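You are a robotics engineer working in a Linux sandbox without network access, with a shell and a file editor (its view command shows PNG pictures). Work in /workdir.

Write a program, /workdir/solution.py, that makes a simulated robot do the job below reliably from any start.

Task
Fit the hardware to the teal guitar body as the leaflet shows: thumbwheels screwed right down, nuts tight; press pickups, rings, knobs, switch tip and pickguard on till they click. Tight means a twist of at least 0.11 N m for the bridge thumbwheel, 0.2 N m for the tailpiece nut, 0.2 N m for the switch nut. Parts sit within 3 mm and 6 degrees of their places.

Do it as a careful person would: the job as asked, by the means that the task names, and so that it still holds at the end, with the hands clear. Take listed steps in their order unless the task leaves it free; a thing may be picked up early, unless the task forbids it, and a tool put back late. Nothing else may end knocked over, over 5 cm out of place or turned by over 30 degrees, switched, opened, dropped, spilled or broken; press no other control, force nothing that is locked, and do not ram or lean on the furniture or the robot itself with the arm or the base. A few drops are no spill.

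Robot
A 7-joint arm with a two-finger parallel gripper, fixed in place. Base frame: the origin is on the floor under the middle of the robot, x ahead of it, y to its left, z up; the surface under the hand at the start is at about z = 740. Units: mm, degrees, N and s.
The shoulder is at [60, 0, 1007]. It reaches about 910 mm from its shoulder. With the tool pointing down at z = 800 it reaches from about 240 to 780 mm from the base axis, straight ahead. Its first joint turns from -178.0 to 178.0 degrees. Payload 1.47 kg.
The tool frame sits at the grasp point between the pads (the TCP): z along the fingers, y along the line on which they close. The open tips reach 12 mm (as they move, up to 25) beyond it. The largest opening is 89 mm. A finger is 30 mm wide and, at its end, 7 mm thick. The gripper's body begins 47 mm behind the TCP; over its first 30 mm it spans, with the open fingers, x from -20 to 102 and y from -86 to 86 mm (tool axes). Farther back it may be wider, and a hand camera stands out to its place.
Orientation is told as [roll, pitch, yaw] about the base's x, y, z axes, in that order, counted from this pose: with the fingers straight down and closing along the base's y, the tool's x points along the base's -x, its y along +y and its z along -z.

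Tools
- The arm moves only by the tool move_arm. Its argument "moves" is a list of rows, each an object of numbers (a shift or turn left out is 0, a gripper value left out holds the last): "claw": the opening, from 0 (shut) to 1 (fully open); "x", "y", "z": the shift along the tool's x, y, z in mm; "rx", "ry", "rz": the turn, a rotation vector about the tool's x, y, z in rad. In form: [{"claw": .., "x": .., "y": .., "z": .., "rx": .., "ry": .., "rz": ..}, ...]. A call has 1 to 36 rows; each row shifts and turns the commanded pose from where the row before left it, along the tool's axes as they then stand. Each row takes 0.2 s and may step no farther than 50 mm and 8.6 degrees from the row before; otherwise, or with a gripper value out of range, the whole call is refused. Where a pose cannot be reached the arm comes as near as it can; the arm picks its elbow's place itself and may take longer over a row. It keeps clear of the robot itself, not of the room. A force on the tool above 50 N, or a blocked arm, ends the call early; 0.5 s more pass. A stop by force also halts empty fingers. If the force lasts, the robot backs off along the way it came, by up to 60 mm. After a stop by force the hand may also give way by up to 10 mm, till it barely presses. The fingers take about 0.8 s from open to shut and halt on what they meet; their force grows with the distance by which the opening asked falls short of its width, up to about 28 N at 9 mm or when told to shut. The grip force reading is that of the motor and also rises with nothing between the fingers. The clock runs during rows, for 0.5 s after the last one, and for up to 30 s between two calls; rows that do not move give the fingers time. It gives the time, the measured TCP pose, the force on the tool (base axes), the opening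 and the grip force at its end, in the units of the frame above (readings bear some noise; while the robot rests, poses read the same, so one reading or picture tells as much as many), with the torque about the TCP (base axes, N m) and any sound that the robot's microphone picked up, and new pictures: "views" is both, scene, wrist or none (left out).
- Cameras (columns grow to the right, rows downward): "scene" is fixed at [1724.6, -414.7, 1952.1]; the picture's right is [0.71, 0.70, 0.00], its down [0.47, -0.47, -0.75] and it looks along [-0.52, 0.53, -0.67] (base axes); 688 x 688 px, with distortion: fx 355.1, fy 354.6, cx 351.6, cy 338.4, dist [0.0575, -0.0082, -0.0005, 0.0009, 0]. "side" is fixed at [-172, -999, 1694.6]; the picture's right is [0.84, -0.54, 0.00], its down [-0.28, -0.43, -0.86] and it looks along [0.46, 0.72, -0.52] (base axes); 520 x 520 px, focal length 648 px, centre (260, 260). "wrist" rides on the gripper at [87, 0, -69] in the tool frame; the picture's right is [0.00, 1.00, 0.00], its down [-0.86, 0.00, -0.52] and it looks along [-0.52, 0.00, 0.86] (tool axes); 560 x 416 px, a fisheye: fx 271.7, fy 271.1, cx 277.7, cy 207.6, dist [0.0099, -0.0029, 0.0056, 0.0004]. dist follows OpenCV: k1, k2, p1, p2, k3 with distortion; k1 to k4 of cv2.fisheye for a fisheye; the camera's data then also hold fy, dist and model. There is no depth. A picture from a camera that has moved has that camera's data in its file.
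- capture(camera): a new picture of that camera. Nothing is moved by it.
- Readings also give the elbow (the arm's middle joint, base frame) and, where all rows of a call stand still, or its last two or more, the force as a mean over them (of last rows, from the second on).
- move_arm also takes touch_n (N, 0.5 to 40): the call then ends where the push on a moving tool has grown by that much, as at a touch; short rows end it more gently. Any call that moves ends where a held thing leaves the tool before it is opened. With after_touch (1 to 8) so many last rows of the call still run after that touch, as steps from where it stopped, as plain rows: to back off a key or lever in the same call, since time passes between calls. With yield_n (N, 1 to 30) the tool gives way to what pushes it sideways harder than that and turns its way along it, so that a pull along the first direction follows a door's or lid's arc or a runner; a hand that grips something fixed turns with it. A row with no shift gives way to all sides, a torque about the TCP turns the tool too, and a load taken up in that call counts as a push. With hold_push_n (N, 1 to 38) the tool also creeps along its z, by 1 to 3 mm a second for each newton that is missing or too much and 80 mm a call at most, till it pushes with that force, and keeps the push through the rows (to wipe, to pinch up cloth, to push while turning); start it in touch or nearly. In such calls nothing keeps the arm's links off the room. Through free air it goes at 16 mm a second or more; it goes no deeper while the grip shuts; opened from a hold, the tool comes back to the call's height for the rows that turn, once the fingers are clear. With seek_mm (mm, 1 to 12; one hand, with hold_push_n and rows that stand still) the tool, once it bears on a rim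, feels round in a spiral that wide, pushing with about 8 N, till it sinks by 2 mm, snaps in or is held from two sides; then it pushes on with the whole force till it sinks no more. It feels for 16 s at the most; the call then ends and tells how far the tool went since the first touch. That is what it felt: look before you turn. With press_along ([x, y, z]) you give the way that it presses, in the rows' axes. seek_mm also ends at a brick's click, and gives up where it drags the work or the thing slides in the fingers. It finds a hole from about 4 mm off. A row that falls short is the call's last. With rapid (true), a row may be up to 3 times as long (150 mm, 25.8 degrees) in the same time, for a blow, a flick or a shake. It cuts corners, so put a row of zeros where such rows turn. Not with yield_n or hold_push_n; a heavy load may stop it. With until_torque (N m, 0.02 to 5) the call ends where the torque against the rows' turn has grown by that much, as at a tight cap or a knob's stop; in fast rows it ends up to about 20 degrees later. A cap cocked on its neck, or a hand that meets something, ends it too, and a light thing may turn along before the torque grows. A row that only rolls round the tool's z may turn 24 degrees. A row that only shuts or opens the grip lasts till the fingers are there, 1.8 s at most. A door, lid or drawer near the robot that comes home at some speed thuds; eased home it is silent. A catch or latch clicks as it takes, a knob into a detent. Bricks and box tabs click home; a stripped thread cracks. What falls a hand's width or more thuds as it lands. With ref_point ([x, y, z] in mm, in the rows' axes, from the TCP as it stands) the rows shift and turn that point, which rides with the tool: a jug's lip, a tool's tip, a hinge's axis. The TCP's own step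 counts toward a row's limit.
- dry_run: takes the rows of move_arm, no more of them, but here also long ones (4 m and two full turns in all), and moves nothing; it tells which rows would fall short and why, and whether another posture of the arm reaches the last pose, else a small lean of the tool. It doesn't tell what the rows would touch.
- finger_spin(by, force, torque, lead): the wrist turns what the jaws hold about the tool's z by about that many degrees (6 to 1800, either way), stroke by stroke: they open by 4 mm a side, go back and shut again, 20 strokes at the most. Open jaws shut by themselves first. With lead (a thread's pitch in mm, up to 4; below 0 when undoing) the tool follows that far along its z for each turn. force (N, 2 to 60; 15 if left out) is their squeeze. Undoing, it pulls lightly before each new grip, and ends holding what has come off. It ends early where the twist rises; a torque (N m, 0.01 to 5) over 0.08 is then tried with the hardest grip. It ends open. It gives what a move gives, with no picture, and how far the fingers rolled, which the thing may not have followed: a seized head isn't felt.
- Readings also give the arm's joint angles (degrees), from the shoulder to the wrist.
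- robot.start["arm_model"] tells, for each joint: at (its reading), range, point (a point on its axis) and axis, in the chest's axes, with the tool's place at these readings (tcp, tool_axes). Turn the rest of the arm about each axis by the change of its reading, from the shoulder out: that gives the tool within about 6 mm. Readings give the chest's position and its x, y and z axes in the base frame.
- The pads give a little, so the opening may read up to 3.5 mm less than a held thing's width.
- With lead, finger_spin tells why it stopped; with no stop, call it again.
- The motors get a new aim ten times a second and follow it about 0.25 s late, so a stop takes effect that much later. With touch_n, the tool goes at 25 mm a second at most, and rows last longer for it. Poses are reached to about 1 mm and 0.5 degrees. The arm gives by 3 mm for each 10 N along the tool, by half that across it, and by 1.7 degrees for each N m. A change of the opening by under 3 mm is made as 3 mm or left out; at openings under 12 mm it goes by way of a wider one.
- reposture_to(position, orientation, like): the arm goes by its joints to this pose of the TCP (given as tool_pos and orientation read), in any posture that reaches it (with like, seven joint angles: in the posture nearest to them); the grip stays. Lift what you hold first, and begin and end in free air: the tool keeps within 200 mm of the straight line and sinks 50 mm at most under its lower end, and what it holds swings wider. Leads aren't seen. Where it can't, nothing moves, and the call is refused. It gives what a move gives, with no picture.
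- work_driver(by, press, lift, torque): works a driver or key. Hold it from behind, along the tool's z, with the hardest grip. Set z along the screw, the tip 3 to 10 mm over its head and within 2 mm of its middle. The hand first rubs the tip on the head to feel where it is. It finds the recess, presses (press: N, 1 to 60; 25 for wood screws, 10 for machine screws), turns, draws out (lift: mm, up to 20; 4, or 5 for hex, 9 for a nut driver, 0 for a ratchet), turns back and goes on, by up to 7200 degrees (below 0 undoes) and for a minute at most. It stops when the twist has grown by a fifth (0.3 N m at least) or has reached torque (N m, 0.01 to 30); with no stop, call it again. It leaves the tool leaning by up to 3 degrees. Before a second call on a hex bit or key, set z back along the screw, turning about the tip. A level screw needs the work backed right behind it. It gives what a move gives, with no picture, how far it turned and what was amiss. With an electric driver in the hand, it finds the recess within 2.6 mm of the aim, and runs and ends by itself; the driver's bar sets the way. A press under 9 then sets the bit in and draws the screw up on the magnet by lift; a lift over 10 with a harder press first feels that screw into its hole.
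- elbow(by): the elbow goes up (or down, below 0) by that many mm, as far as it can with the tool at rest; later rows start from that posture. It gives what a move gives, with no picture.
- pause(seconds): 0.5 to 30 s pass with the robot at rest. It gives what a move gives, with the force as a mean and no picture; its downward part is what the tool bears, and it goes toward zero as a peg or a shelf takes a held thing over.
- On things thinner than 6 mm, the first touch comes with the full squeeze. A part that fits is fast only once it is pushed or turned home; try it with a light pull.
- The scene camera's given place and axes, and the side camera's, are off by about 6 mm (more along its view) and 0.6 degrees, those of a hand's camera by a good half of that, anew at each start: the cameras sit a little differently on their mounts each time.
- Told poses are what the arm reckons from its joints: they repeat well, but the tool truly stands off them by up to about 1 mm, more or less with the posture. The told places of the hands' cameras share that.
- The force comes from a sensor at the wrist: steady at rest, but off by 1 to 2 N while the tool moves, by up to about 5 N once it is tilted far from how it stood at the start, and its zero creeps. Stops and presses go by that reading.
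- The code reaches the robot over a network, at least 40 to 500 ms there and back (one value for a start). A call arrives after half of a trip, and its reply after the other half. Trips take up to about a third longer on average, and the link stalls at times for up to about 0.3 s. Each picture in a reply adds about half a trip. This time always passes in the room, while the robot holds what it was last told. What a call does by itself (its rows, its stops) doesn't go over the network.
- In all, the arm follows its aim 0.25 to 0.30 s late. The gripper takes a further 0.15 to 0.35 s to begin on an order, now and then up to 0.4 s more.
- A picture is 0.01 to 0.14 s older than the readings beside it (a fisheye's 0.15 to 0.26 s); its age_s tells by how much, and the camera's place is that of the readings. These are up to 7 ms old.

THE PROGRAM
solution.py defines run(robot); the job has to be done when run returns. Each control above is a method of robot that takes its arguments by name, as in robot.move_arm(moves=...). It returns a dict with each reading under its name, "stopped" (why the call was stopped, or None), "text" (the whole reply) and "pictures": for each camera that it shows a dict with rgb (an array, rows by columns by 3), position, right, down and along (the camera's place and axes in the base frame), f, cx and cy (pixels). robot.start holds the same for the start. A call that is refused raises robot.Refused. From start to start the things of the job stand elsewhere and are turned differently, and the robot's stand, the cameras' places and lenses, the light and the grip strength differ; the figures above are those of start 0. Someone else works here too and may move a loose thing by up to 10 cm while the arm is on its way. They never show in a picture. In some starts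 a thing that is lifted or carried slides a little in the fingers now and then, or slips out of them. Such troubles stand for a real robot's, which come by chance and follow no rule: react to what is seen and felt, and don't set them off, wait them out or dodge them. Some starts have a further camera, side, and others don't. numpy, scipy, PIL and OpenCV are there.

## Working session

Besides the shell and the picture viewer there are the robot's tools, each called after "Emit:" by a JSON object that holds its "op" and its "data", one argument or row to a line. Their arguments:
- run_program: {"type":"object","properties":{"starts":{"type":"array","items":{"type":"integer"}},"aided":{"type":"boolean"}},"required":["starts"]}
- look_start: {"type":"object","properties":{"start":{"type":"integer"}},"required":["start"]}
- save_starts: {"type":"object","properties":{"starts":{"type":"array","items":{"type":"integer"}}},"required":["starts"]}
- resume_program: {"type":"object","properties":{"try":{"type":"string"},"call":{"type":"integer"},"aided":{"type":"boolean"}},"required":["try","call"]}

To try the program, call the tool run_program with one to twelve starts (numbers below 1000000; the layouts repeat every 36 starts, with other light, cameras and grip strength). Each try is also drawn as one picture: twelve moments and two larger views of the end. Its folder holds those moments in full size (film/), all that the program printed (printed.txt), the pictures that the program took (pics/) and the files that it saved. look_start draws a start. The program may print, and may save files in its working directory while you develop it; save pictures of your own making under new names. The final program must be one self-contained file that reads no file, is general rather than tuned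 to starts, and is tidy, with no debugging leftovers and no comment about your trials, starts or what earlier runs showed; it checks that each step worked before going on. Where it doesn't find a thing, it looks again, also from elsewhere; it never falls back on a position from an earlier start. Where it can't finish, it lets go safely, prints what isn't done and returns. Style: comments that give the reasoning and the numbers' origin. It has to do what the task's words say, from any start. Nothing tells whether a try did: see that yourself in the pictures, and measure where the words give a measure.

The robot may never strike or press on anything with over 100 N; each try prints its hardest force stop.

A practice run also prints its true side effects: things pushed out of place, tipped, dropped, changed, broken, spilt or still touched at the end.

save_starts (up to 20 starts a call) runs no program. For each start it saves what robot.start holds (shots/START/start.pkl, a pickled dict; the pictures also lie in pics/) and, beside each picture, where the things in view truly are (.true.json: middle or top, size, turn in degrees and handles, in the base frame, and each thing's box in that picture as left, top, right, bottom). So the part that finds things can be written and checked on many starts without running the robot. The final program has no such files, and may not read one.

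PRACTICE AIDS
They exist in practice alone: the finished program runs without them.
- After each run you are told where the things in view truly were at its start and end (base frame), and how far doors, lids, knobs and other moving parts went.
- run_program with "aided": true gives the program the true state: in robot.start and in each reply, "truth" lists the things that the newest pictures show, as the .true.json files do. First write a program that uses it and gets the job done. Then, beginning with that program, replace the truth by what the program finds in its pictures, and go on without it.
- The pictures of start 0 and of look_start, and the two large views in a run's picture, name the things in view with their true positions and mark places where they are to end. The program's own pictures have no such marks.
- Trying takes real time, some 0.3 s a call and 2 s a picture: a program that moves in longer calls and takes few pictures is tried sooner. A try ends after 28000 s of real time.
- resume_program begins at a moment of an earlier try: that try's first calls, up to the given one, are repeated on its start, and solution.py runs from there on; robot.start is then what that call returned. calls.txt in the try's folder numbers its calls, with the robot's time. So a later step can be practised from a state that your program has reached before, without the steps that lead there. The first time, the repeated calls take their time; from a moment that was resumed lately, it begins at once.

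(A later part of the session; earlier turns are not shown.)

```bash
cd /workdir; cat dev/p6_grasp.py dev/p8_scene.py dev/harness.py
```

```text
from p5_arm import *

# Where the pads may bear: closing axis (None: any diameter), width, and two corners of the middle plane.
# The holds along z serve only to move a part that lies on its side.
HOLDS = {
    "thumbwheel": [(None, 22, (0, 0, 0), (0, 0, 8)), (Z, 8, (-7, -7, 4), (7, 7, 4))],
    "tailpiece nut": [(None, 25, (0, 0, 4.5), (0, 0, 13)), (Z, 13, (-5, -5, 6.5), (5, 5, 6.5))],
    "switch nut": [(None, 26, (0, 0, 0), (0, 0, 8.8)), (Z, 8.8, (-9, -9, 4.4), (9, 9, 4.4))],
    "knob": [(None, 22, (0, 0, 0), (0, 0, 15)), (Z, 18.6, (-5, -5, 9.3), (5, 5, 9.3))],
    "switch tip": [(None, 12, (0, 0, 0), (0, 0, 16)), (Z, 20, (-2, -2, 10), (2, 2, 10))],
    "tailpiece": [(Y, 20, (-26, 0, 0), (26, 0, 13)), (Y, 20, (-52, 0, 0), (52, 0, 7)), (Z, 16.3, (-22, -6, 8.1), (22, 6, 8.1))],
    "bridge": [(Y, 14, (-44, 0, 0), (44, 0, 11)), (Z, 12.5, (-44, -7, 6.2), (44, 7, 6.2))],
    "bridge pickup": [(Y, 38, (-32, 0, 3), (32, 0, 24)), (X, 70, (0, -16, 3), (0, 16, 24))],
    "middle pickup": [(Y, 18, (-32, 0, 3), (32, 0, 24)), (X, 70, (0, -6, 3), (0, 6, 24))],
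    "neck pickup": [(Y, 38, (-32, 0, 3), (32, 0, 24)), (X, 70, (0, -16, 3), (0, 16, 24))],
    "ring": [(Y, 50.3, (-41, 0, 1), (41, 0, 8.5)), (X, 82.3, (0, -25, 1), (0, 25, 8.5))],
    "control plate": [(Y, 32, (-86, 0, 0), (86, 0, 3))],
    "pickguard": [(Y, 41.5, (-29, 0, 0), (35, 0, 3))],
}
# Thin parts that lie on stilts, far out: the hand may also cant about their length, which adds reach.
STILTS = {"control plate": 8, "pickguard": 12}
SIDES = np.arange(-14, 14.1, 1.0)   # shifts of a grasp along the tool's x that are tried


class Grasp:
    """A way to hold a part: the tool's pose G in the part's frame, and the two faces that the pads may bear on."""

    def __init__(self, G, width, faces, handicap=0.0, play=0.0):
        self.G, self.width, self.faces, self.handicap, self.play = G, width, faces, handicap, play

    def room(self, P, points, play):
        """For each of the SIDES, how far the hand must draw back (below 0) to clear the points, with the part at P."""
        x, y, z = apply(inv(P @ self.G), points).T
        shut, wide = self.width / 2, min(self.width + play, WIDEST) / 2
        y, tip, room = np.abs(y), max(finger_reach(2 * shut), finger_reach(2 * wide)), np.zeros(len(SIDES))
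        # Fingertips, their ribs, two pairs of links, the body, and the camera and wrist, each with a margin.
        for x0, x1, y0, y1, front in ((-16, 16, shut - 0.5, wide + 8, tip + 1), (-12, 12, shut, wide + 14.5, tip - 15),
                                      (-19, 19, -1, wide + 28, tip - 33), (-23, 23, -1, wide + 44, -25),
                                      (-24, 106, -1, 88, -42), (-50, 125, -1, 88, -74)):
            near = (y > y0) & (y < y1) & (z < front) & (x > x0 + SIDES[0]) & (x < x1 + SIDES[-1])
            across = x[near] - SIDES[:, None]
            room = np.minimum(room, np.where((across > x0) & (across < x1), z[near] - front, 0).min(1, initial=0))
        return room

    def holds(self, sides=0.0, room=0.0):
        """How deep the part reaches in between both pads, and a cost that prefers a deep, central hold."""
        x, _, z = np.moveaxis(apply(inv(self.G), self.faces), -1, 0)
        x, z = x - np.reshape(sides, (-1, 1, 1)), z - np.reshape(room, (-1, 1, 1))
        depth = np.minimum(finger_reach(self.width) - z, 15 - np.abs(x))
        bite, on = np.maximum(depth.max(2).min(1), 0.01), (depth > 0) + 1e-9
        x_on, z_on = (np.average(a, (1, 2), on) for a in (x, z))
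        return bite, 6 / bite + (np.hypot(x_on - x.mean((1, 2)), z_on - z.mean((1, 2))) + 0.5 * np.abs(x_on)) / 20

    def best(self, room, play):
        """The best of the shifted and drawn back grasps, its bite and its cost."""
        bite, cost = self.holds(SIDES, room)
        k = cost.argmin()
        return Grasp(self.G @ pose((SIDES[k], 0, room[k])), self.width, self.faces, self.handicap, play), bite[k], cost[k]

    def slant(self, *poses):
        """The cost of leaning the hand, with the part at each of the poses."""
        return self.handicap + sum((np.degrees(np.arccos(np.clip(-P[2, :3] @ self.G[:3, 2], -1, 1))) / 40) ** 2 for P in poses)


def grasps(kind, P, leans):
    """All ways to turn the hand to a part that lies at P, each as deep as is of use."""
    up = P[:3, :3].T @ Z
    for number, (axis, width, low, high) in enumerate(HOLDS[kind]):
        low, high = np.array(low, float), np.array(high, float)
        lines = [np.linspace(a, b, min(int(b - a) + 1, 44 if b - a > 40 else 12)) for a, b in zip(low, high)]
        patch = np.stack(np.meshgrid(*lines), -1).reshape(-1, 3)
        if axis is None:
            level = unit(np.cross(Z, up)) if abs(up[2]) < 0.995 else X
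            closings = [turn(Z, a) @ level for a in range(0, 360, 15)]
        else:
            closings = [axis, -axis]
        slides = [s for s in (0, -20, 20, -40, 40, -60, 60) if abs(s) <= high[0] - 10 or s == 0]
        for closing in (c for c in closings if abs(c @ up) < 0.6):
            faces = np.array([patch + closing * width / 2, patch - closing * width / 2])
            straight = -Z if abs(closing[2]) < 0.5 else Y
            for lean, cant in itertools.product(leans, (0, -5, 5, -10, 10) if kind in STILTS else (0,)):
                R = turn(X, cant) @ np.c_[np.cross(closing, straight), closing, straight] @ turn(Y, lean)
                for slide in slides if R[:, 2] @ up < -0.28 else ():
                    middle = (low + high) / 2 + slide * X
                    near = faces[:, np.abs((patch - middle) @ R[:, 0]) < 15]
                    depth = min(((near - middle) @ R[:, 2]).max() + 2, 14)
                    yield Grasp(pose(middle + (depth - finger_reach(width)) * R[:, 2], R), width, faces, abs(cant) / 5 + number / 5)
from p7_find import *

# The outline of the body's top in its own frame (neck towards -y), traced from close pictures.
OUTLINE = np.array([
    (-104, 167), (-128, 140), (-140, 90), (-133, 31), (-117, -28), (-113, -80), (-115, -124), (-107, -150), (-98, -160),
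    (-68, -148), (-46, -153), (-30, -193), (-27, -194), (-25, -134), (27, -134), (28, -194), (47, -164), (68, -166),
    (88, -190), (106, -183), (117, -137), (102, -46), (102, -23), (123, 49), (130, 87), (128, 116), (116, 147),
    (92, 170), (60, 182), (6, 189), (-52, 185), (-81, 178)], float)
STRAP_BUTTON = Shape([block(14, 18, -30, -12, (0, 196))])
BOX = 822.0   # rim of the box beside the trays


def outline_map(chart, B, value, corner=(0, 0)):
    points = cells(apply(B, np.c_[OUTLINE, 0 * OUTLINE[:, 0]])) - corner
    return cv2.fillPoly(chart, [np.round(points).astype(np.int32)], value)


def match_body(pics):
    """A rough pose of the body: its outline, less the bare wood of the cavities, laid over the teal."""
    maps, seen = mosaic(pics, TOP, ["teal"])
    chart, best = (maps["teal"] - 0.4) * seen, (0, None)
    for yaw in range(-180, 180, 3):
        B = pose(np.r_[GRID[115, 115], TOP], turn(Z, yaw))
        mask = outline_map(np.zeros((231, 231), np.float32), B, 1)
        for y, w in CAVITIES:
            cv2.fillConvexPoly(mask, np.round(cells(apply(B, rect(71, w, 0, (0, y))))).astype(np.int32), -1)
        score = cv2.filter2D(chart.astype(np.float32), -1, mask, borderType=cv2.BORDER_CONSTANT)
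        if score.max() > best[0]:
            best = score.max(), pose(np.r_[GRID[np.unravel_index(score.argmax(), score.shape)], TOP], B[:3, :3])
    # Half of the top in view scores some 6000.
    return best[1] if best[0] > 2500 else None


def middle(part):
    return apply(part.T, SHAPES[part.kind].middle)


def flat(T, centre):
    """The pose, turned upright about a point of its own."""
    R = align(T[:3, 2], Z) @ T[:3, :3]
    return pose(apply(T, centre) - R @ centre, R)


class Scene:
    """What is known of the bench: the body, the parts on it, the loose parts and the lie of the land."""

    def __init__(self, arm):
        self.arm, self.B = arm, None
        self.fitted, self.loose = [], []
        self.land = np.full(GRID.shape[:2], BENCH)

    def assembly(self):
        return [(SHAPES[kind], self.B @ D) for kind, D in self.fitted]

    def find_body(self):
        """Finds the body by its colour, then by its posts and cavities; the first time, these also place the camera."""
        arm, first = self.arm, self.B is None
        pics = [arm.look()] if first else []
        if first:
            # The bench between the robot and the work is bare: its wood is the reference for all colours.
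            bare = np.dstack([GRID[10:85:3, 195:445:3], np.full((25, 84), BENCH)])
            arm.eye.wood = np.median(log_colour(pics[0].sample(pics[0].rgb, pics[0].project(bare))), (0, 1))
        for y in (0, 0, 200, -200):
            if y or not pics:
                pics = arm.orbit(np.array((520, y, BENCH)), 260)
            rough = match_body(pics)
            if rough is not None:
                pics = arm.orbit(apply(rough, (-35, 30, 0)), 125, (-135, -45, 45, 135))
                if self.fit_body(pics, [rough, match_body(pics)], first):
                    return
            pics = []
        raise Trouble("the body isn't found")

    def fit_body(self, pics, guesses, calibrate):
        eye, tries = self.arm.eye, []
        for B, shift in itertools.product([B for B in guesses if B is not None], [(0, 0, 0), *rect(10, 10, 0)]):
            if calibrate:
                eye.mount = MOUNT
            others = [(SHAPES[kind], B @ D) for kind, D in self.fitted]
            found = fit(pics, BODY, shifted(B, shift), (14, 10, 8, 6, 4, 3, 2, 2), (20, 20, 0.2, 0.3, 0.3, 10),
                        others=others, eye=eye if calibrate else None)
            tries.append((found, eye.mount))
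        found, eye.mount = max(tries, key=lambda t: t[0].quality)
        note("body", found.T, found.quality, eye.mount)
        if found.quality > 0.45:
            self.B = found.T
        return found.quality > 0.45

    def follow_body(self, pics, others=()):
        """The body lies loose: checks that it is still there, and takes up small shifts."""
        found = fit(pics, BODY, self.B, (6, 4, 3, 2, 2), (3, 3, 0.05, 0.05, 0.05, 0.5), others=self.assembly() + list(others))
        note("follow", inv(self.B) @ found.T, found.quality)
        if found.quality > 0.33:
            self.B = found.T
        return found.quality > 0.33

    def survey(self, wanted, look_number=0):
        """Pictures of the whole bench from above, and the wanted parts in them; each new look is from elsewhere."""
        arm, pics = self.arm, []
        dx, dy = [(0, 0), (40, -50), (-40, 50)][look_number % 3]
        for x, y in ((430, -330), (630, -330), (430, 0), (575, 0), (430, 330), (630, 330)):
            pics += arm.orbit(np.array((x + dx * (x < 500), self.B[1, 3] + y + dy * np.sign(y), BENCH + 5)), 215)
        if not self.follow_body(pics[6:12]):
            self.find_body()
        colours = set(COLOURS.values()) | {"wood", "teal", "felt"}
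        maps, _ = mosaic(pics, TRAY + 4, colours)
        raised, bulky, free = zones(maps)
        self.chart_land(raised, bulky)
        self.loose = identify(pics, maps, free, wanted, (BENCH, BENCH + 4, TRAY))
        missing = wanted - collections.Counter(part.kind for part in self.loose)
        if missing:
            # What has slipped out of the hand may lie on the body or on its mat.
            bare = 1 - cv2.dilate((self.heights(body=False) > TOP + 4).astype(np.uint8), patch(2))
            top = outline_map(np.zeros_like(bare), self.B, 1)
            self.loose += identify(pics, mosaic(pics, TOP + 5, colours)[0], bare * top, missing, (TOP, TOP + 4))
        note("survey", [(p.kind, middle(p).round().tolist(), round(p.quality, 2)) for p in self.loose], missing)

    def chart_land(self, raised, bulky):
        land = np.where(cv2.dilate(raised, patch(4)) > 0, TRAY, BENCH)
        x, y = np.moveaxis(GRID - self.B[:2, 3], -1, 0)
        leaflet = (bulky > 0) & (x > 140) & (np.abs(y) < 330)
        land[(cv2.morphologyEx(bulky, cv2.MORPH_CLOSE, patch(100)) > 0) & (np.abs(y) > 330)] = BOX
        if leaflet.any():
            # The leaflet leans back by 1 in 4 from its foot.
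            foot = x[leaflet].min() - 4
            sides = y[leaflet & (x < foot + 35)]
            behind = (x > foot) & (y > sides.min() - 6) & (y < sides.max() + 6)
            land[behind] = BENCH + 4 * (x[behind] - foot)
        self.land = land
        self.arm.tall = np.dstack([GRID, land])[::3, ::3][land[::3, ::3] > CRUISE]

    def heights(self, skip=None, body=True):
        """A height map of the bench with all that is on it."""
        chart = self.land.copy()
        if body:
            outline_map(chart, self.B, TOP)
            paint(chart, STRAP_BUTTON, self.B)
        for shape, T in [(BODY, self.B)] + self.assembly() + [(SHAPES[p.kind], p.T) for p in self.loose if p is not skip]:
            paint(chart, shape, T)
        return chart

    def obstacles(self, point, skip=None):
        """Points of the height map round a place: all within reach of the fingers, fewer farther out."""
        points = np.dstack([GRID, self.heights(skip)])
        distance = np.abs(GRID - point[:2]).max(2)
        points_far = points[::4, ::4][(distance[::4, ::4] > 75) & (distance[::4, ::4] < 280)]
        return np.r_[points[distance <= 75], points_far]

    def clearing(self):
        """The roomiest place on the bare bench in front of the robot."""
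        room = np.minimum(ndimage.distance_transform_edt(self.heights() < BENCH + 1) * CELL, 110)
        score = room - 0.15 * np.linalg.norm((GRID - (400, 0)) * (6, 1), axis=2)
        return np.r_[GRID[np.unravel_index(score.argmax(), score.shape)], BENCH]

    def close_look(self, part):
        """The part's pose from close by, or None if it isn't there any more."""
        point, kind = middle(part), part.kind
        pics = self.arm.orbit(point)
        foot = apply(part.T, SHAPES[kind].points)[:, 2].min()
        floors = np.add((BENCH, BENCH + 4, TRAY), STILTS.get(kind, 0)) if foot < TOP - 18 else np.array((TOP, TOP + 4, foot))
        fits = search(pics, kind, point, floors, radius=10)
        best = max(fits + [judge(pics, kind, fit(pics, SHAPES[kind], part.T, (4, 3, 2, 2), (4, 4, 4, 10, 10, 10)), floors)],
                   key=lambda p: p.merit)
        note("close", kind, best.T, best.quality, best.hue)
        if best.quality < 0.33 or best.hue < 0.35:
            return None
        T = best.T
        if kind == "middle pickup":
            # Its top and bottom have the same outline; only the top has poles.
            flipped = T @ pose((0, 0, 27.2), turn(X, 180))
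            note("dots", dotted(pics, T), dotted(pics, flipped))
            T = flipped if dotted(pics, flipped) > dotted(pics, T) else T
        if kind in ("thumbwheel", "switch nut", "ring") and T[2, 2] < 0:
            T = T @ pose(2 * SHAPES[kind].middle, turn(X, 180))
        return best._replace(T=T)
"development harness: logs notes and calls"
import os; os.environ['OMP_NUM_THREADS']=os.environ['OPENBLAS_NUM_THREADS']='1'
import sys, time, pickle, traceback, fcntl, resource
from p9_job import *
import p8_scene
cv2.setNumThreads(1)
np.set_printoptions(precision=2,suppress=True,linewidth=250)
def show(T): return np.r_[T[:3,3],Rotation.from_matrix(T[:3,:3]).as_euler('xyz',degrees=True)]
def fmt(t):
    if isinstance(t,np.ndarray) and t.shape==(4,4): return '('+' '.join('%.1f'%v for v in show(t))+')'
    if isinstance(t,np.ndarray): return '['+' '.join('%.1f'%v for v in t.ravel())+']'
    if isinstance(t,(float,np.floating)): return '%.2f'%t
    return str(t)
class Tap:
    "counts and logs the robot's calls"
    def __init__(s,robot,log): s.r=robot; s.start=robot.start; s.Refused=robot.Refused; s.n=0; s.t=0; s.log=log; s.last=robot.start; s.truth=robot.start.get('truth')
    def __getattr__(s,name):
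        def f(**kw):
            try: r=getattr(s.r,name)(**kw)
            except s.Refused as e: print(f'#{s.n} {name} REFUSED {e}',file=s.log); raise
            s.n+=1; s.t=r.get('time_s',s.t)
            if name=='capture': s.truth=r.get('truth'); return r
            s.last=r
            extra=[l for l in r['text'].split('\n') if l and not l.startswith(('time_s','tool_pos','orientation','force','mean force','torque','grip','joint','elbow','chest','truth','stops so far')) and 'as was asked' not in l and 'shut on nothing' not in l]
            if extra: print(f"#{s.n} t{s.t:.0f} {name} p={fmt(np.array(r['tool_pos']))} F={fmt(np.array(r['force']))} w={r['grip_width']}",' | '.join(extra)[:260].replace('; the commanded pose is now the measured one',''),file=s.log)
            return r
        return f
def begin(robot):
    log=open('log.txt','w',buffering=1); tap=Tap(robot,log); t0=time.time()
    NOTES.append(lambda *a: print(f'#{tap.n} t{tap.t:.0f}',*map(fmt,a),file=log))
    ident=p8_scene.identify; mos=p8_scene.mosaic; held=[]
    return tap,log
def state(job):
    sc=job.scene
    return dict(mount=job.arm.eye.mount,wood=job.arm.eye.wood,offsets=job.arm.offsets[-20:],B=sc.B,fitted=list(sc.fitted),loose=[tuple(p) for p in sc.loose],land=sc.land.astype('float16'),tall=job.arm.tall)
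def save(job,tap): pickle.dump(state(job),open(f'state{tap.n:04d}.pkl','wb'))
def restore(job,path):
    d=pickle.load(open(path,'rb')); sc=job.scene; a=job.arm
    a.eye.mount,a.eye.wood,a.offsets,sc.B,sc.fitted,sc.land,a.tall=d['mount'],d['wood'],d['offsets'],d['B'],d['fitted'],d['land'].astype(float),d['tall']; sc.loose=[Part(*p) for p in d['loose']]
def start_number(): return int(os.getcwd().split('start')[-1].split('_')[0])
```

```bash
cd /workdir; cat dev/p7_find.py; cat dev/dbg.py
```

```text
from p6_grasp import *

BENCH, TRAY, TOP = 740.0, 748.0, 784.0
COLOURS = {"thumbwheel": "pale", "tailpiece nut": "gold", "switch nut": "plain", "knob": "plain",
           "switch tip": "orange", "tailpiece": "gold", "bridge": "pale gold", "bridge pickup": "plain",
           "middle pickup": "pale", "neck pickup": "gold", "ring": "cream", "control plate": "pale", "pickguard": "pale"}
COUNTS = {"thumbwheel": 2, "tailpiece nut": 2, "knob": 3, "ring": 2}
# How a part may lie: turns about its own x (the long axis, or a diameter) from upright.
RESTS = {"thumbwheel": (0, 20, 40, 65, 90), "switch nut": (0, 20, 40, 65, 90),
         "tailpiece nut": (0, 20, 40, 65, 90, 115, 155, 180), "knob": (0, 20, 40, 70, 90, 110, 155, 180),
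         "switch tip": (0, 70, 90, 110, 180), "ring": (0, 12), "control plate": (0,), "pickguard": (0, 180),
         "middle pickup": (0, 20, 70, 90, 110, 180)}
ROUND = ("thumbwheel", "switch nut", "tailpiece nut", "knob", "switch tip")
Part = collections.namedtuple("Part", "kind T quality hue merit")


@functools.lru_cache(None)
def lies(kind):
    """Orientations to try, so close together that no corner moves by over 4.5 mm between two."""
    radius = np.linalg.norm(SHAPES[kind].points[:, :2], axis=1).max()
    found = []
    for tilt in RESTS.get(kind, (0, 15, 90, 180)):
        count = 20 * np.sin(np.radians(tilt)) + 1 if kind in ROUND else 2 * np.pi * radius / 4.5
        half = kind not in ROUND + ("control plate", "pickguard") and tilt % 180 == 0
        yaws = np.linspace(0, 180 if half else 360, int(count / (1 + half)), endpoint=False)
        found += [turn(Z, yaw) @ turn(X, tilt) for yaw in yaws]
    return found


def judge(pics, kind, found, floors=None):
    """A fit as a Part: its edges must show, its inside must have the part's colour, and it must rest on a floor."""
    core, hues, darkest = apply(found.T, SHAPES[kind].core), [], 1.0
    for pic in pics:
        pixels = pic.project(core)
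        tint = pic.sample(pic.tint, pixels)[pic.clear(core, pixels)]
        if len(tint):
            hues += list(share(COLOURS[kind], tint))
            darkest = min(darkest, np.percentile(tint[:, 2], 25))
    hue = float(np.mean(hues)) if hues else 0.0
    if COLOURS[kind] == "plain":
        # Black parts mirror the lamp and may look grey, but not from all sides.
        hue *= 0.6 + 0.4 * ramp(darkest, -0.6, -1.3)
    merit = found.evidence * hue ** 2
    if floors is not None:
        foot = apply(found.T, SHAPES[kind].points)[:, 2].min()
        merit *= 0.2 + 0.8 * ramp(max(min(floors) - foot, foot - max(floors)), 5, 2)
    return Part(kind, found.T, found.quality, hue, merit)


def search(pics, kind, spot, floors, radius=8, keep=6):
    """Fits of a part that lies near a spot, the best first."""
    shape = SHAPES[kind]
    steps = np.arange(-radius, radius + 0.1, 2.0)
    shifts = np.stack(np.meshgrid(steps, steps, np.subtract(floors, floors[0])), -1).reshape(-1, 3)
    centre, views = np.r_[spot[:2], floors[0] + 8], []
    for pic in pics:
        hue = share(COLOURS[kind], pic.tint)
        edges = pic.grain * (0.3 + 0.7 * cv2.dilate(hue, np.ones((5, 5))))
        moved = np.round(pic.project(centre + shifts) - pic.project(centre)) @ (1, 560)
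        views.append((pic, hue.ravel(), edges.ravel(), moved.astype(int)[:, None]))
    seeds = []
    for R in lies(kind):
        T = pose(np.r_[spot[:2] - (R @ shape.middle)[:2], floors[0] - (shape.points @ R[2]).min()], R)
        fits_edges = fits_hue = 0
        for pic, hue, edges, moved in views:
            shown = shape.facing(apply(inv(T), pic.camera[:3, 3]))
            index = shown[::len(shown) // 70 + 1]
            points = shape.points[index]
            pixels, ahead, core = np.split(pic.project(apply(T, np.r_[points, points + 0.1 * shape.spans[index], shape.core[:30]])),
                                           [len(index), 2 * len(index)])
            along = np.conj((unit(ahead - pixels) @ (1, 1j)) ** 2).astype(np.complex64)
            at = lambda p: (np.round(p) @ (1, 560)).astype(int) + moved
            fits_edges -= (edges.take(at(pixels), mode="clip") @ along).real * np.linalg.norm(shape.spans[shown], axis=1).sum() ** 0.5 / len(index)
            fits_hue += hue.take(at(core), mode="clip").mean(1)
        score = fits_edges * fits_hue ** 2
        seeds.append((score.max(), shifted(T, shifts[score.argmax()])))
    seeds.sort(key=lambda seed: -seed[0])
    tilts = [round(T[2, 2], 2) for _, T in seeds]
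    seeds = [T for k, (_, T) in enumerate(seeds) if k < keep or tilts[:k].count(tilts[k]) < keep // 3]

    def refine(T):
        return judge(pics, kind, fit(pics, shape, T, (4, 3, 2, 2), (4, 4, 4, 10, 10, 10)), floors)

    parts = [refine(T) for T in seeds]
    # A fit can lock on to a neighbouring edge, so the best one is shaken and fitted again.
    if max(part.quality * part.hue for part in parts) < 0.25:
        keep = 0
    for step in np.random.default_rng(0).normal(size=(2 * keep, 6)) * (2, 2, 3, 0.1, 0.1, 0.05):
        parts.append(refine(nudged(max(parts, key=lambda part: part.merit).T, step)))
    return sorted(parts, key=lambda part: -part.merit)


def dotted(pics, T):
    """How strongly the white pickup's row of poles shows on the face that is its top at T."""
    row = apply(T, [(x, 0, 27.6) for x in range(-30, 31, 5)])
    shown = []
    for pic in pics:
        if unit(pic.camera[:3, 3] - row[6]) @ T[:3, 2] > 0.15:
            light = pic.sample(pic.tint, pic.project(row))[:, 2]
            shown.append(np.median(np.abs(light[1::2] - (light[:-1:2] + light[2::2]) / 2)))
    return max(shown, default=0.07)


CELL = 2.0
GRID = np.stack(np.meshgrid(np.arange(250, 900, CELL), np.arange(-640, 640, CELL), indexing="ij"), -1)


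def cells(points):
    """Column and row of points in the bench's maps."""
    return (np.asarray(points)[..., 1::-1] - GRID[0, 0, ::-1]) / CELL


def patch(diameter):
    size = 2 * round(diameter / CELL / 2) + 1
    return cv2.getStructuringElement(cv2.MORPH_ELLIPSE, (size, size))


def opened(mask, kernel):
    return cv2.morphologyEx(cv2.morphologyEx(mask.astype(np.uint8), cv2.MORPH_CLOSE, patch(4)), cv2.MORPH_OPEN, kernel)


def regions(mask):
    labels, count = ndimage.label(mask)
    return [labels == k + 1 for k in range(count)]


def zones(maps):
    """Three maps: what stands above the bench, the big pale things among that, and where loose parts are looked for."""
    raised = opened((maps["wood"] < 0.5) | (maps["felt"] > 0.2) | (maps["cream"] > 0.6), np.ones((49, 49), np.uint8))
    felt = opened(maps["felt"] > 0.5, patch(20))
    taken = cv2.morphologyEx((maps["teal"] > 0.5).astype(np.uint8), cv2.MORPH_CLOSE, patch(70))
    bulky = np.zeros_like(taken)
    for region in regions(raised):
        if felt[region].mean() < 0.4:
            taken |= cv2.dilate(region.astype(np.uint8), patch(4)) & (1 - cv2.dilate(felt, patch(80)))
    for region in regions(opened(maps["plain"] > 0.5, patch(12))):
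        if region.sum() * CELL ** 2 > 7500:
            bulky |= opened(ndimage.binary_fill_holes(region), patch(36))
    return raised, bulky, (1 - (taken | cv2.dilate(bulky, patch(20)))) * (GRID[..., 0] < 820) * (np.linalg.norm(GRID, axis=2) < 910)


def mosaic(pics, height, colours):
    """For each colour a map of the bench: its mean share in the pictures, laid out on a level."""
    points = np.dstack([GRID, np.broadcast_to(height, GRID.shape[:2])])
    maps, count = {c: np.zeros(GRID.shape[:2], np.float32) for c in colours}, np.zeros(GRID.shape[:2], np.float32)
    for pic in pics:
        rays = pic.camera[:3, 3] - points
        seen = np.hypot(rays[..., 0], rays[..., 1]) < 1.3 * rays[..., 2]
        pixels = pic.project(points[seen])
        clear = pic.clear(points[seen], pixels)
        seen[seen] = clear
        tint, weight = pic.sample(pic.tint, pixels[clear]), (300 / np.linalg.norm(rays[seen], axis=1)) ** 3
        count[seen] += weight
        for colour in colours:
            maps[colour][seen] += weight * share(colour, tint)
    return {c: m / np.maximum(count, 1e-3) for c, m in maps.items()}, count > 0


def paint(chart, shape, T, value=None):
    """Raises a map, under each piece of a shape, to the value (or else to the piece's top)."""
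    for solid in shape.solids:
        corners = apply(T, solid.corners)
        mask = np.zeros(chart.shape, np.uint8)
        cv2.fillConvexPoly(mask, cv2.convexHull(np.round(cells(corners)).astype(np.int32)), 1)
        np.maximum(chart, corners[:, 2].max() if value is None else value, out=chart, where=mask > 0)
    return chart


def likely_spots(chart, kind, count):
    """Where a colour map shows a patch of about the part's outline, with other colours round it."""
    best = np.full(chart.shape, -1.0)
    for yaw in (0,) if kind in ROUND else range(0, 180, 10):
        mask = paint(np.zeros((101, 101)), SHAPES[kind], pose(np.r_[GRID[50, 50], 0], turn(Z, yaw)), 1)
        rim = cv2.dilate(mask, patch(14)) - cv2.dilate(mask, patch(4))
        best = np.maximum(best, cv2.filter2D(chart, -1, mask / mask.sum() - 0.8 * rim / rim.sum()))
    spots = []
    while len(spots) < count and best.max() > 0.18:
        spots.append(GRID[np.unravel_index(best.argmax(), best.shape)])
        best[np.linalg.norm(GRID - spots[-1], axis=2) < (16 if kind in ROUND else 25)] = 0
    return spots


def best_views(pics, point, count=4):
    near = sorted(pics, key=lambda pic: np.linalg.norm(pic.camera[:3, 3] - point))
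    around = point + rect(30, 30, 0)
    return [pic for pic in near if pic.clear(around, pic.project(around)).all()][:count]


def overlap(a, b):
    core = apply(inv(b.T) @ a.T, SHAPES[a.kind].core)
    return np.mean(np.max([s.depth(core) for s in SHAPES[b.kind].solids], 0) > -2) > 0.2


# Large parts are told first and wiped from the maps; parts that look alike compete in one round.
ROUNDS = (("control plate", "pickguard", "neck pickup", "ring"), ("tailpiece", "bridge pickup", "middle pickup", "bridge"), ROUND)


def identify(pics, maps, free, wanted, floors):
    """Finds up to wanted[kind] parts in the cells that are free."""
    parts = []
    for kinds in ROUNDS:
        rivals = []
        for kind in (k for k in kinds if wanted.get(k)):
            for spot in likely_spots(maps[COLOURS[kind]] * free, kind, wanted[kind] + (7 if kind in ROUND else 4)):
                views = best_views(pics, np.r_[spot, floors[-1]])
                if len(views) > 1:
                    rivals.append(search(views, kind, spot, np.add(floors, STILTS.get(kind, 0)), keep=3)[0])
        for part in sorted(rivals, key=lambda part: -part.merit * part.quality ** 2):
            if (part.quality > 0.42 and part.hue > 0.4 and sum(p.kind == part.kind for p in parts) < wanted[part.kind]
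                    and not any(overlap(part, p) or overlap(p, part) for p in parts)):
                parts.append(part)
                free = free * (1 - cv2.dilate(paint(np.zeros(free.shape), SHAPES[part.kind], part.T, 1), patch(4)))
    return parts
import pickle, numpy as np, cv2
from p3_pic import *
np.set_printoptions(precision=2,suppress=True,linewidth=170)
def load(run,eye=None,name='pics.pkl'):
    eye=eye or Eye(); out=[]
    for c in pickle.load(open(f'/workdir/runs/{run}/{name}','rb')):
        p=Picture(c,c['width'],eye); p.tag=c.get('tag'); p.data=c; out.append(p)
    return out,eye
def lift(im): return np.clip((im/255.)**0.6*270,0,255).astype('uint8')
def draw(pic,items,centre=None,r=None,out=460,text='',dots=True):
    if centre is None: centre=items[0][1][:3,3]
    u,v=pic.project(np.array(centre,float)); 
    if r is None: r=1.15*max(np.abs(pic.project(apply(T,s.points))-(u,v)).max() for s,T in items[:1])+4
    k=out/(2*r); M=np.array([[1/k,0,u-r],[0,1/k,v-r]])
    im=lift(cv2.warpAffine(pic.rgb,M,(out,out),flags=cv2.INTER_CUBIC|cv2.WARP_INVERSE_MAP))
    for s,T in items:
        e=edge_terms(pic,s,T,2)
        if e is None or not dots: continue
        for p,m,f in zip(e['pixels'],e['miss'],e['found']):
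            col=(0,255,0) if abs(m)<.8 and f>.5 else (255,0,0)
            q=(p-(u-r,v-r))*k; cv2.circle(im,(int(q[0]*8),int(q[1]*8)),8,col,-1,cv2.LINE_AA,3)
    cv2.putText(im,str(text),(4,16),0,.55,(255,255,0),1,cv2.LINE_AA)
    return im
def sheet(ims,cols=4,name='/workdir/v/a.png'):
    ims=list(ims)
    while len(ims)%cols: ims.append(ims[0]*0)
    cv2.imwrite(name,np.vstack([np.hstack(ims[i:i+cols]) for i in range(0,len(ims),cols)])[...,::-1])
def plane(pic,T,u0,u1,v0,v1,res,grid=10):
    "picture on the xy plane of T; x right, y up"
    xs=np.arange(u0,u1,res); ys=np.arange(v1,v0,-res)
    P=apply(T,np.stack(np.broadcast_arrays(xs[None,:],ys[:,None],0.),-1))
    im=lift(cv2.remap(pic.rgb,pic.project(P).astype(np.float32),None,cv2.INTER_CUBIC))
    if grid:
        for x in np.arange(np.ceil(u0/grid)*grid,u1,grid):
            for y in np.arange(np.ceil(v0/grid)*grid,v1,grid):
                cv2.circle(im,(int(round((x-u0)/res)),int(round((v1-y)/res))),2 if x==0 or y==0 else 1,(0,255,255) if x==0 or y==0 else (255,0,0),-1)
    return im
def show(T): 
    return np.r_[T[:3,3],Rotation.from_matrix(T[:3,:3]).as_euler('xyz',degrees=True)]
from scipy.spatial import cKDTree
def fitdims(builder,par,insts,reaches=(3,3,2,2,1.5,1.5),fixed=(),sig=1.5,verbose=True):
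    "insts: list of [pics,T,sigma6]; poses are updated in place"
    par=dict(par); names=[k for k in par if k not in fixed]; p0=np.array([par[k] for k in names],float); n=len(names)
    for reach in reaches:
        s=builder(**par); D=[]
        for k in names:
            s2=builder(**{**par,k:par[k]+0.013}); nn=cKDTree(s2.points).query(s.points)[1]
            d=(s2.points[nn]-s.points)/0.013; d[np.linalg.norm(d,axis=1)>6]=0; D.append(d)
        D=np.array(D); rows=[];miss=[];w0=[]; hold=[np.full(n,1/sig**2)]
        for j,(pics,T,sg) in enumerate(insts):
            hold.append(1/(np.array(sg,float)*np.r_[1,1,1,np.radians([1,1,1])])**2)
            for pic in pics:
                e=edge_terms(pic,s,T,reach)
                if e is None: continue
                r=np.zeros((len(e['miss']),n+6*len(insts)))
                r[:,:n]=np.einsum('kni,ni->nk',D[:,e['index']],e['pull']@T[:3,:3])
                r[:,n+6*j:n+6*j+6]=np.c_[e['pull'],np.cross(e['points']-T[:3,3],e['pull'])]
                rows.append(r);miss.append(e['miss']);w0.append(e['found']*e['size'])
        J,miss,w0=map(np.concatenate,(rows,miss,w0)); hold=np.concatenate(hold); step=np.zeros(J.shape[1])
        back=np.zeros(J.shape[1]); back[:n]=p0-[par[k] for k in names]
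        for sc in (.6,.5,.4,.4):
            w=w0/(1+((miss-J@step)/(sc*reach))**2)**2
            H=(J.T*w)@J+np.diag(hold); step=np.linalg.solve(H,(J.T*w)@miss+hold*back)
        for i,k in enumerate(names): par[k]+=step[i]
        for j,it in enumerate(insts): it[1]=nudged(it[1],step[n+6*j:n+6*j+6])
    sd=np.sqrt(np.diag(np.linalg.inv(H)))[:n]
    if verbose: print(' '.join(f'{k}={par[k]:.2f}({e:.2f})' for k,e in zip(names,sd)),'q=%.2f'%((w0*np.exp(-.5*(miss/.8)**2)).sum()/w0.sum()))
    return par
```

```bash
cd /workdir; for s in 399 401; do echo == $s; grep -v ' push ' runs/016_start$s/log.txt | cut -c1-260; done
```

```text
== 399
#10 t11 body (663.8 27.0 784.0 0.1 0.3 0.0) 0.74 (88.3 2.7 -68.6 -31.1 -0.0 89.9)
#52 t64 follow (0.0 -0.0 -0.0 0.0 -0.0 0.1) 0.71
#52 t64 survey [('control plate', [768.0, 365.0, 757.0], np.float64(0.78)), ('ring', [666.0, -237.0, 752.0], np.float64(0.71)), ('ring', [663.0, -369.0, 752.0], np.float64(0.71)), ('pickguard', [752.0, -326.0, 761.0], np.float64(0.81)), ('neck pickup', [431.0,
#52 t64 real 192.87 cpu 54.65 MB 284
#52 t64 ===== control plate
#60 t102 close control plate (767.0 365.6 755.9 -1.0 0.1 90.0) 0.74 0.95
#60 t102 plan control plate 6.12 [3.8] 8 (765.0 357.0 780.6 173.9 -34.8 93.5) (567.9 67.2 815.2 174.2 -35.0 93.4)
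#65 t117 still (-0.3 -0.4 0.7 -1.1 -0.1 -0.0) 0.91 0.92
#71 t126 gripped 0.68 32.00 [3.9]
#78 t138 hand (-0.0 0.2 -0.0 0.0 0.1 -0.2) 0.86 (0.0 0.2 0.1 0.0 0.3 -0.2) 0.86
#78 t138 follow (-0.2 -0.6 0.0 0.0 -0.0 -0.1) 0.67
#83 t146 touch (-94.4 48.8 6.2 0.1 0.1 89.9) [-0.1 0.3 -0.4]
#94 t160 follow (0.1 0.5 0.0 -0.1 0.0 0.1) 0.70
#94 t160 inspect control plate (-0.3 -0.0 0.3 0.1 0.1 0.1) 0.73 0.95
#94 t160 truth [([570.0, 75.0, 785.0], -90.0, 0)]
#94 t160 ===== pickguard
#102 t170 close pickguard (752.9 -324.4 759.6 -0.3 0.5 89.8) 0.70 1.00
#102 t170 plan pickguard 2.09 [7.5] 8 (752.9 -316.2 780.1 -180.0 -30.0 -90.2) (585.1 -58.1 812.7 179.7 -29.9 -89.7)
#107 t180 still (0.2 -0.3 0.5 -0.6 1.2 0.5) 0.88 1.00
#113 t190 gripped 0.62 41.20 [7.7]
#120 t202 hand (0.9 -0.1 -0.8 0.2 0.1 0.5) 0.76 (0.9 -0.1 -1.1 0.2 -0.2 0.5) 0.77
#120 t202 follow (0.0 0.1 0.0 -0.0 -0.0 0.1) 0.87
#126 t210 touch (-79.0 -92.7 9.7 0.0 -0.0 89.8) [-0.2 0.1 1.0]
#144 t237 move_arm p=[585.5 -66.0 820.0] F=[-6.1 0.8 28.4] w=0.0 heard: snap
#154 t252 follow (0.1 -0.1 -0.0 -0.0 -0.0 -0.1) 0.74
#154 t252 inspect pickguard (-1.0 -0.2 1.6 -1.4 0.4 0.0) 0.70 1.00
#154 t252 truth []
#154 t252 ===== switch nut
#162 t262 close switch nut (519.6 248.0 740.4 5.1 3.8 -50.0) 0.55 0.93
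#162 t262 plan switch nut 0.74 [8.2] 8 (519.5 247.6 766.0 -180.0 -0.0 99.8) (570.2 11.7 818.9 -179.9 -0.2 150.1)
#167 t269 still (-0.4 0.2 -0.1 -0.2 -0.1 -0.0) 0.34 1.00
#174 t280 gripped 6.09 0.00 [2.1]
#176 t283 TROUBLE the fingers didn't close on the switch nut's sides
#177 t284 truth []
#177 t284 real 444.31 cpu 63.75
== 401
#10 t12 body (664.3 -24.3 784.0 0.2 0.2 -0.2) 0.74 (82.4 -4.4 -62.5 -31.3 0.3 90.2)
#52 t74 follow (-0.0 -0.1 -0.0 0.0 0.0 0.0) 0.73
#52 t74 survey [('ring', [655.0, -304.0, 752.0], np.float64(0.71)), ('control plate', [768.0, 314.0, 757.0], np.float64(0.72)), ('ring', [662.0, -420.0, 753.0], np.float64(0.71)), ('pickguard', [752.0, -378.0, 762.0], np.float64(0.79)), ('neck pickup', [564.0,
#52 t74 real 189.50 cpu 51.40 MB 285
#52 t74 ===== bridge
#60 t115 close bridge (652.1 203.2 747.1 90.8 -0.1 -0.2) 0.66 0.89
#60 t115 plan bridge 5.91 [3.1] 4 (633.8 196.7 778.9 -179.1 -35.1 -0.7) (399.7 31.9 802.2 180.0 55.0 90.0)
#65 t128 TROUBLE the hand met something on its way down
#66 t131 truth []
#66 t131 ===== middle pickup
#75 t142 close middle pickup (496.5 -293.2 755.9 92.7 8.1 -164.7) 0.58 0.97
#75 t142 dots 0.03 0.05
#75 t142 plan middle pickup 4.19 [10.9] 8 (493.0 -287.9 769.5 -171.5 17.1 -72.2) (400.0 -14.0 761.8 180.0 -70.0 90.0)
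#80 t154 still (0.1 -0.1 -0.1 -1.0 -0.1 0.1) 0.67 0.90
#86 t164 gripped 0.56 70.00 [11.3]
#92 t178 hand (-0.1 0.2 0.1 -0.5 -0.2 0.1) 0.61 (-0.1 0.2 0.1 -0.6 -0.2 0.1) 0.61
#105 t198 close middle pickup (399.8 0.1 767.9 179.9 0.1 -0.1) 0.65 0.84
#105 t198 dots 0.07 0.02
#105 t198 plan middle pickup 3.77 [9.5] 8 (399.8 -14.9 767.4 -179.8 -54.9 89.7) (400.0 -106.7 764.1 180.0 35.0 90.0)
#110 t214 still (0.2 0.5 0.2 0.3 0.1 -0.1) 0.77 0.90
#116 t224 gripped 0.29 70.00 [9.2]
#122 t236 hand (-0.1 0.7 0.9 -0.6 -0.1 0.2) 0.77 (-0.1 0.6 1.0 -3.4 -0.1 0.1) 0.83
#135 t256 close middle pickup (400.7 -107.4 749.4 89.9 0.1 -0.1) 0.59 0.95
#135 t256 dots 0.10 0.01
#135 t256 plan middle pickup 3.74 [10.1] 8 (400.7 -132.7 764.6 179.9 34.9 -90.1) (400.0 17.1 765.3 180.0 -55.0 -90.0)
#140 t266 still (0.1 0.5 0.0 0.6 -0.1 0.0) 0.68 0.53
#146 t276 gripped 0.38 70.00 [10.0]
#152 t288 hand (0.1 0.2 0.2 -0.2 0.1 -0.0) 0.76 (0.1 0.2 0.3 -0.2 0.1 -0.0) 0.76
#165 t308 close middle pickup (398.6 1.8 740.7 -0.9 0.3 -0.2) 0.62 0.81
#165 t308 dots 0.80 0.07
#165 t308 plan middle pickup 0.82 [10.8] 8 (398.7 2.0 779.0 180.0 0.0 -0.2) (664.3 -56.5 810.3 -179.8 0.2 -0.2)
#169 t317 still (0.3 -0.1 0.0 -0.2 -0.2 -0.2) 0.66 0.87
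#175 t328 gripped 0.21 18.10 [10.9]
#181 t337 hand (0.0 0.1 0.1 -0.0 -0.0 -0.2) 0.63 (0.1 0.1 0.2 -0.0 -0.1 -0.2) 0.63
#181 t337 follow (0.1 -0.2 0.0 -0.0 -0.0 -0.0) 0.73
#185 t344 touch (0.6 -31.4 -9.6 0.1 -0.2 -0.1) [-0.5 -0.3 0.7]
#200 t367 move_arm p=[663.7 -56.1 823.1] F=[-6.2 -0.1 18.6] w=0.0 heard: snap
#210 t384 follow (0.3 0.1 0.0 -0.0 -0.0 0.0) 0.71
#210 t384 inspect middle pickup (-0.1 -0.2 0.9 -0.7 -0.0 -0.1) 0.54 0.97
#210 t384 truth [([664.0, -56.0, 786.0], 90.0, 0)]
#210 t384 ===== ring
#218 t394 close ring (654.3 -304.2 748.3 -0.0 -0.0 113.4) 0.70 0.77
#218 t394 plan ring 0.81 [7.4] 8 (654.3 -304.2 772.0 180.0 0.0 -66.6) (664.8 0.5 807.7 -179.8 0.2 -0.2)
#223 t406 still (0.3 -0.2 -0.3 -0.1 -0.1 0.0) 0.64 0.53
#229 t417 gripped 0.65 50.00 [7.3]
#235 t426 hand (0.1 -0.1 -0.3 0.1 0.0 -0.1) 0.70 (0.1 -0.1 -0.3 0.1 0.0 -0.1) 0.70
#235 t426 follow (-0.8 -0.2 0.0 -0.0 0.0 -0.1) 0.68
#241 t437 touch (0.4 24.9 1.7 -0.0 0.2 179.8) [-2.1 -0.2 3.1]
#310 t540 TROUBLE the ring doesn't click
#311 t541 truth [([664.0, 1.0, 813.0], 90.0, 1)]
#311 t541 real 729.96 cpu 64.87
```

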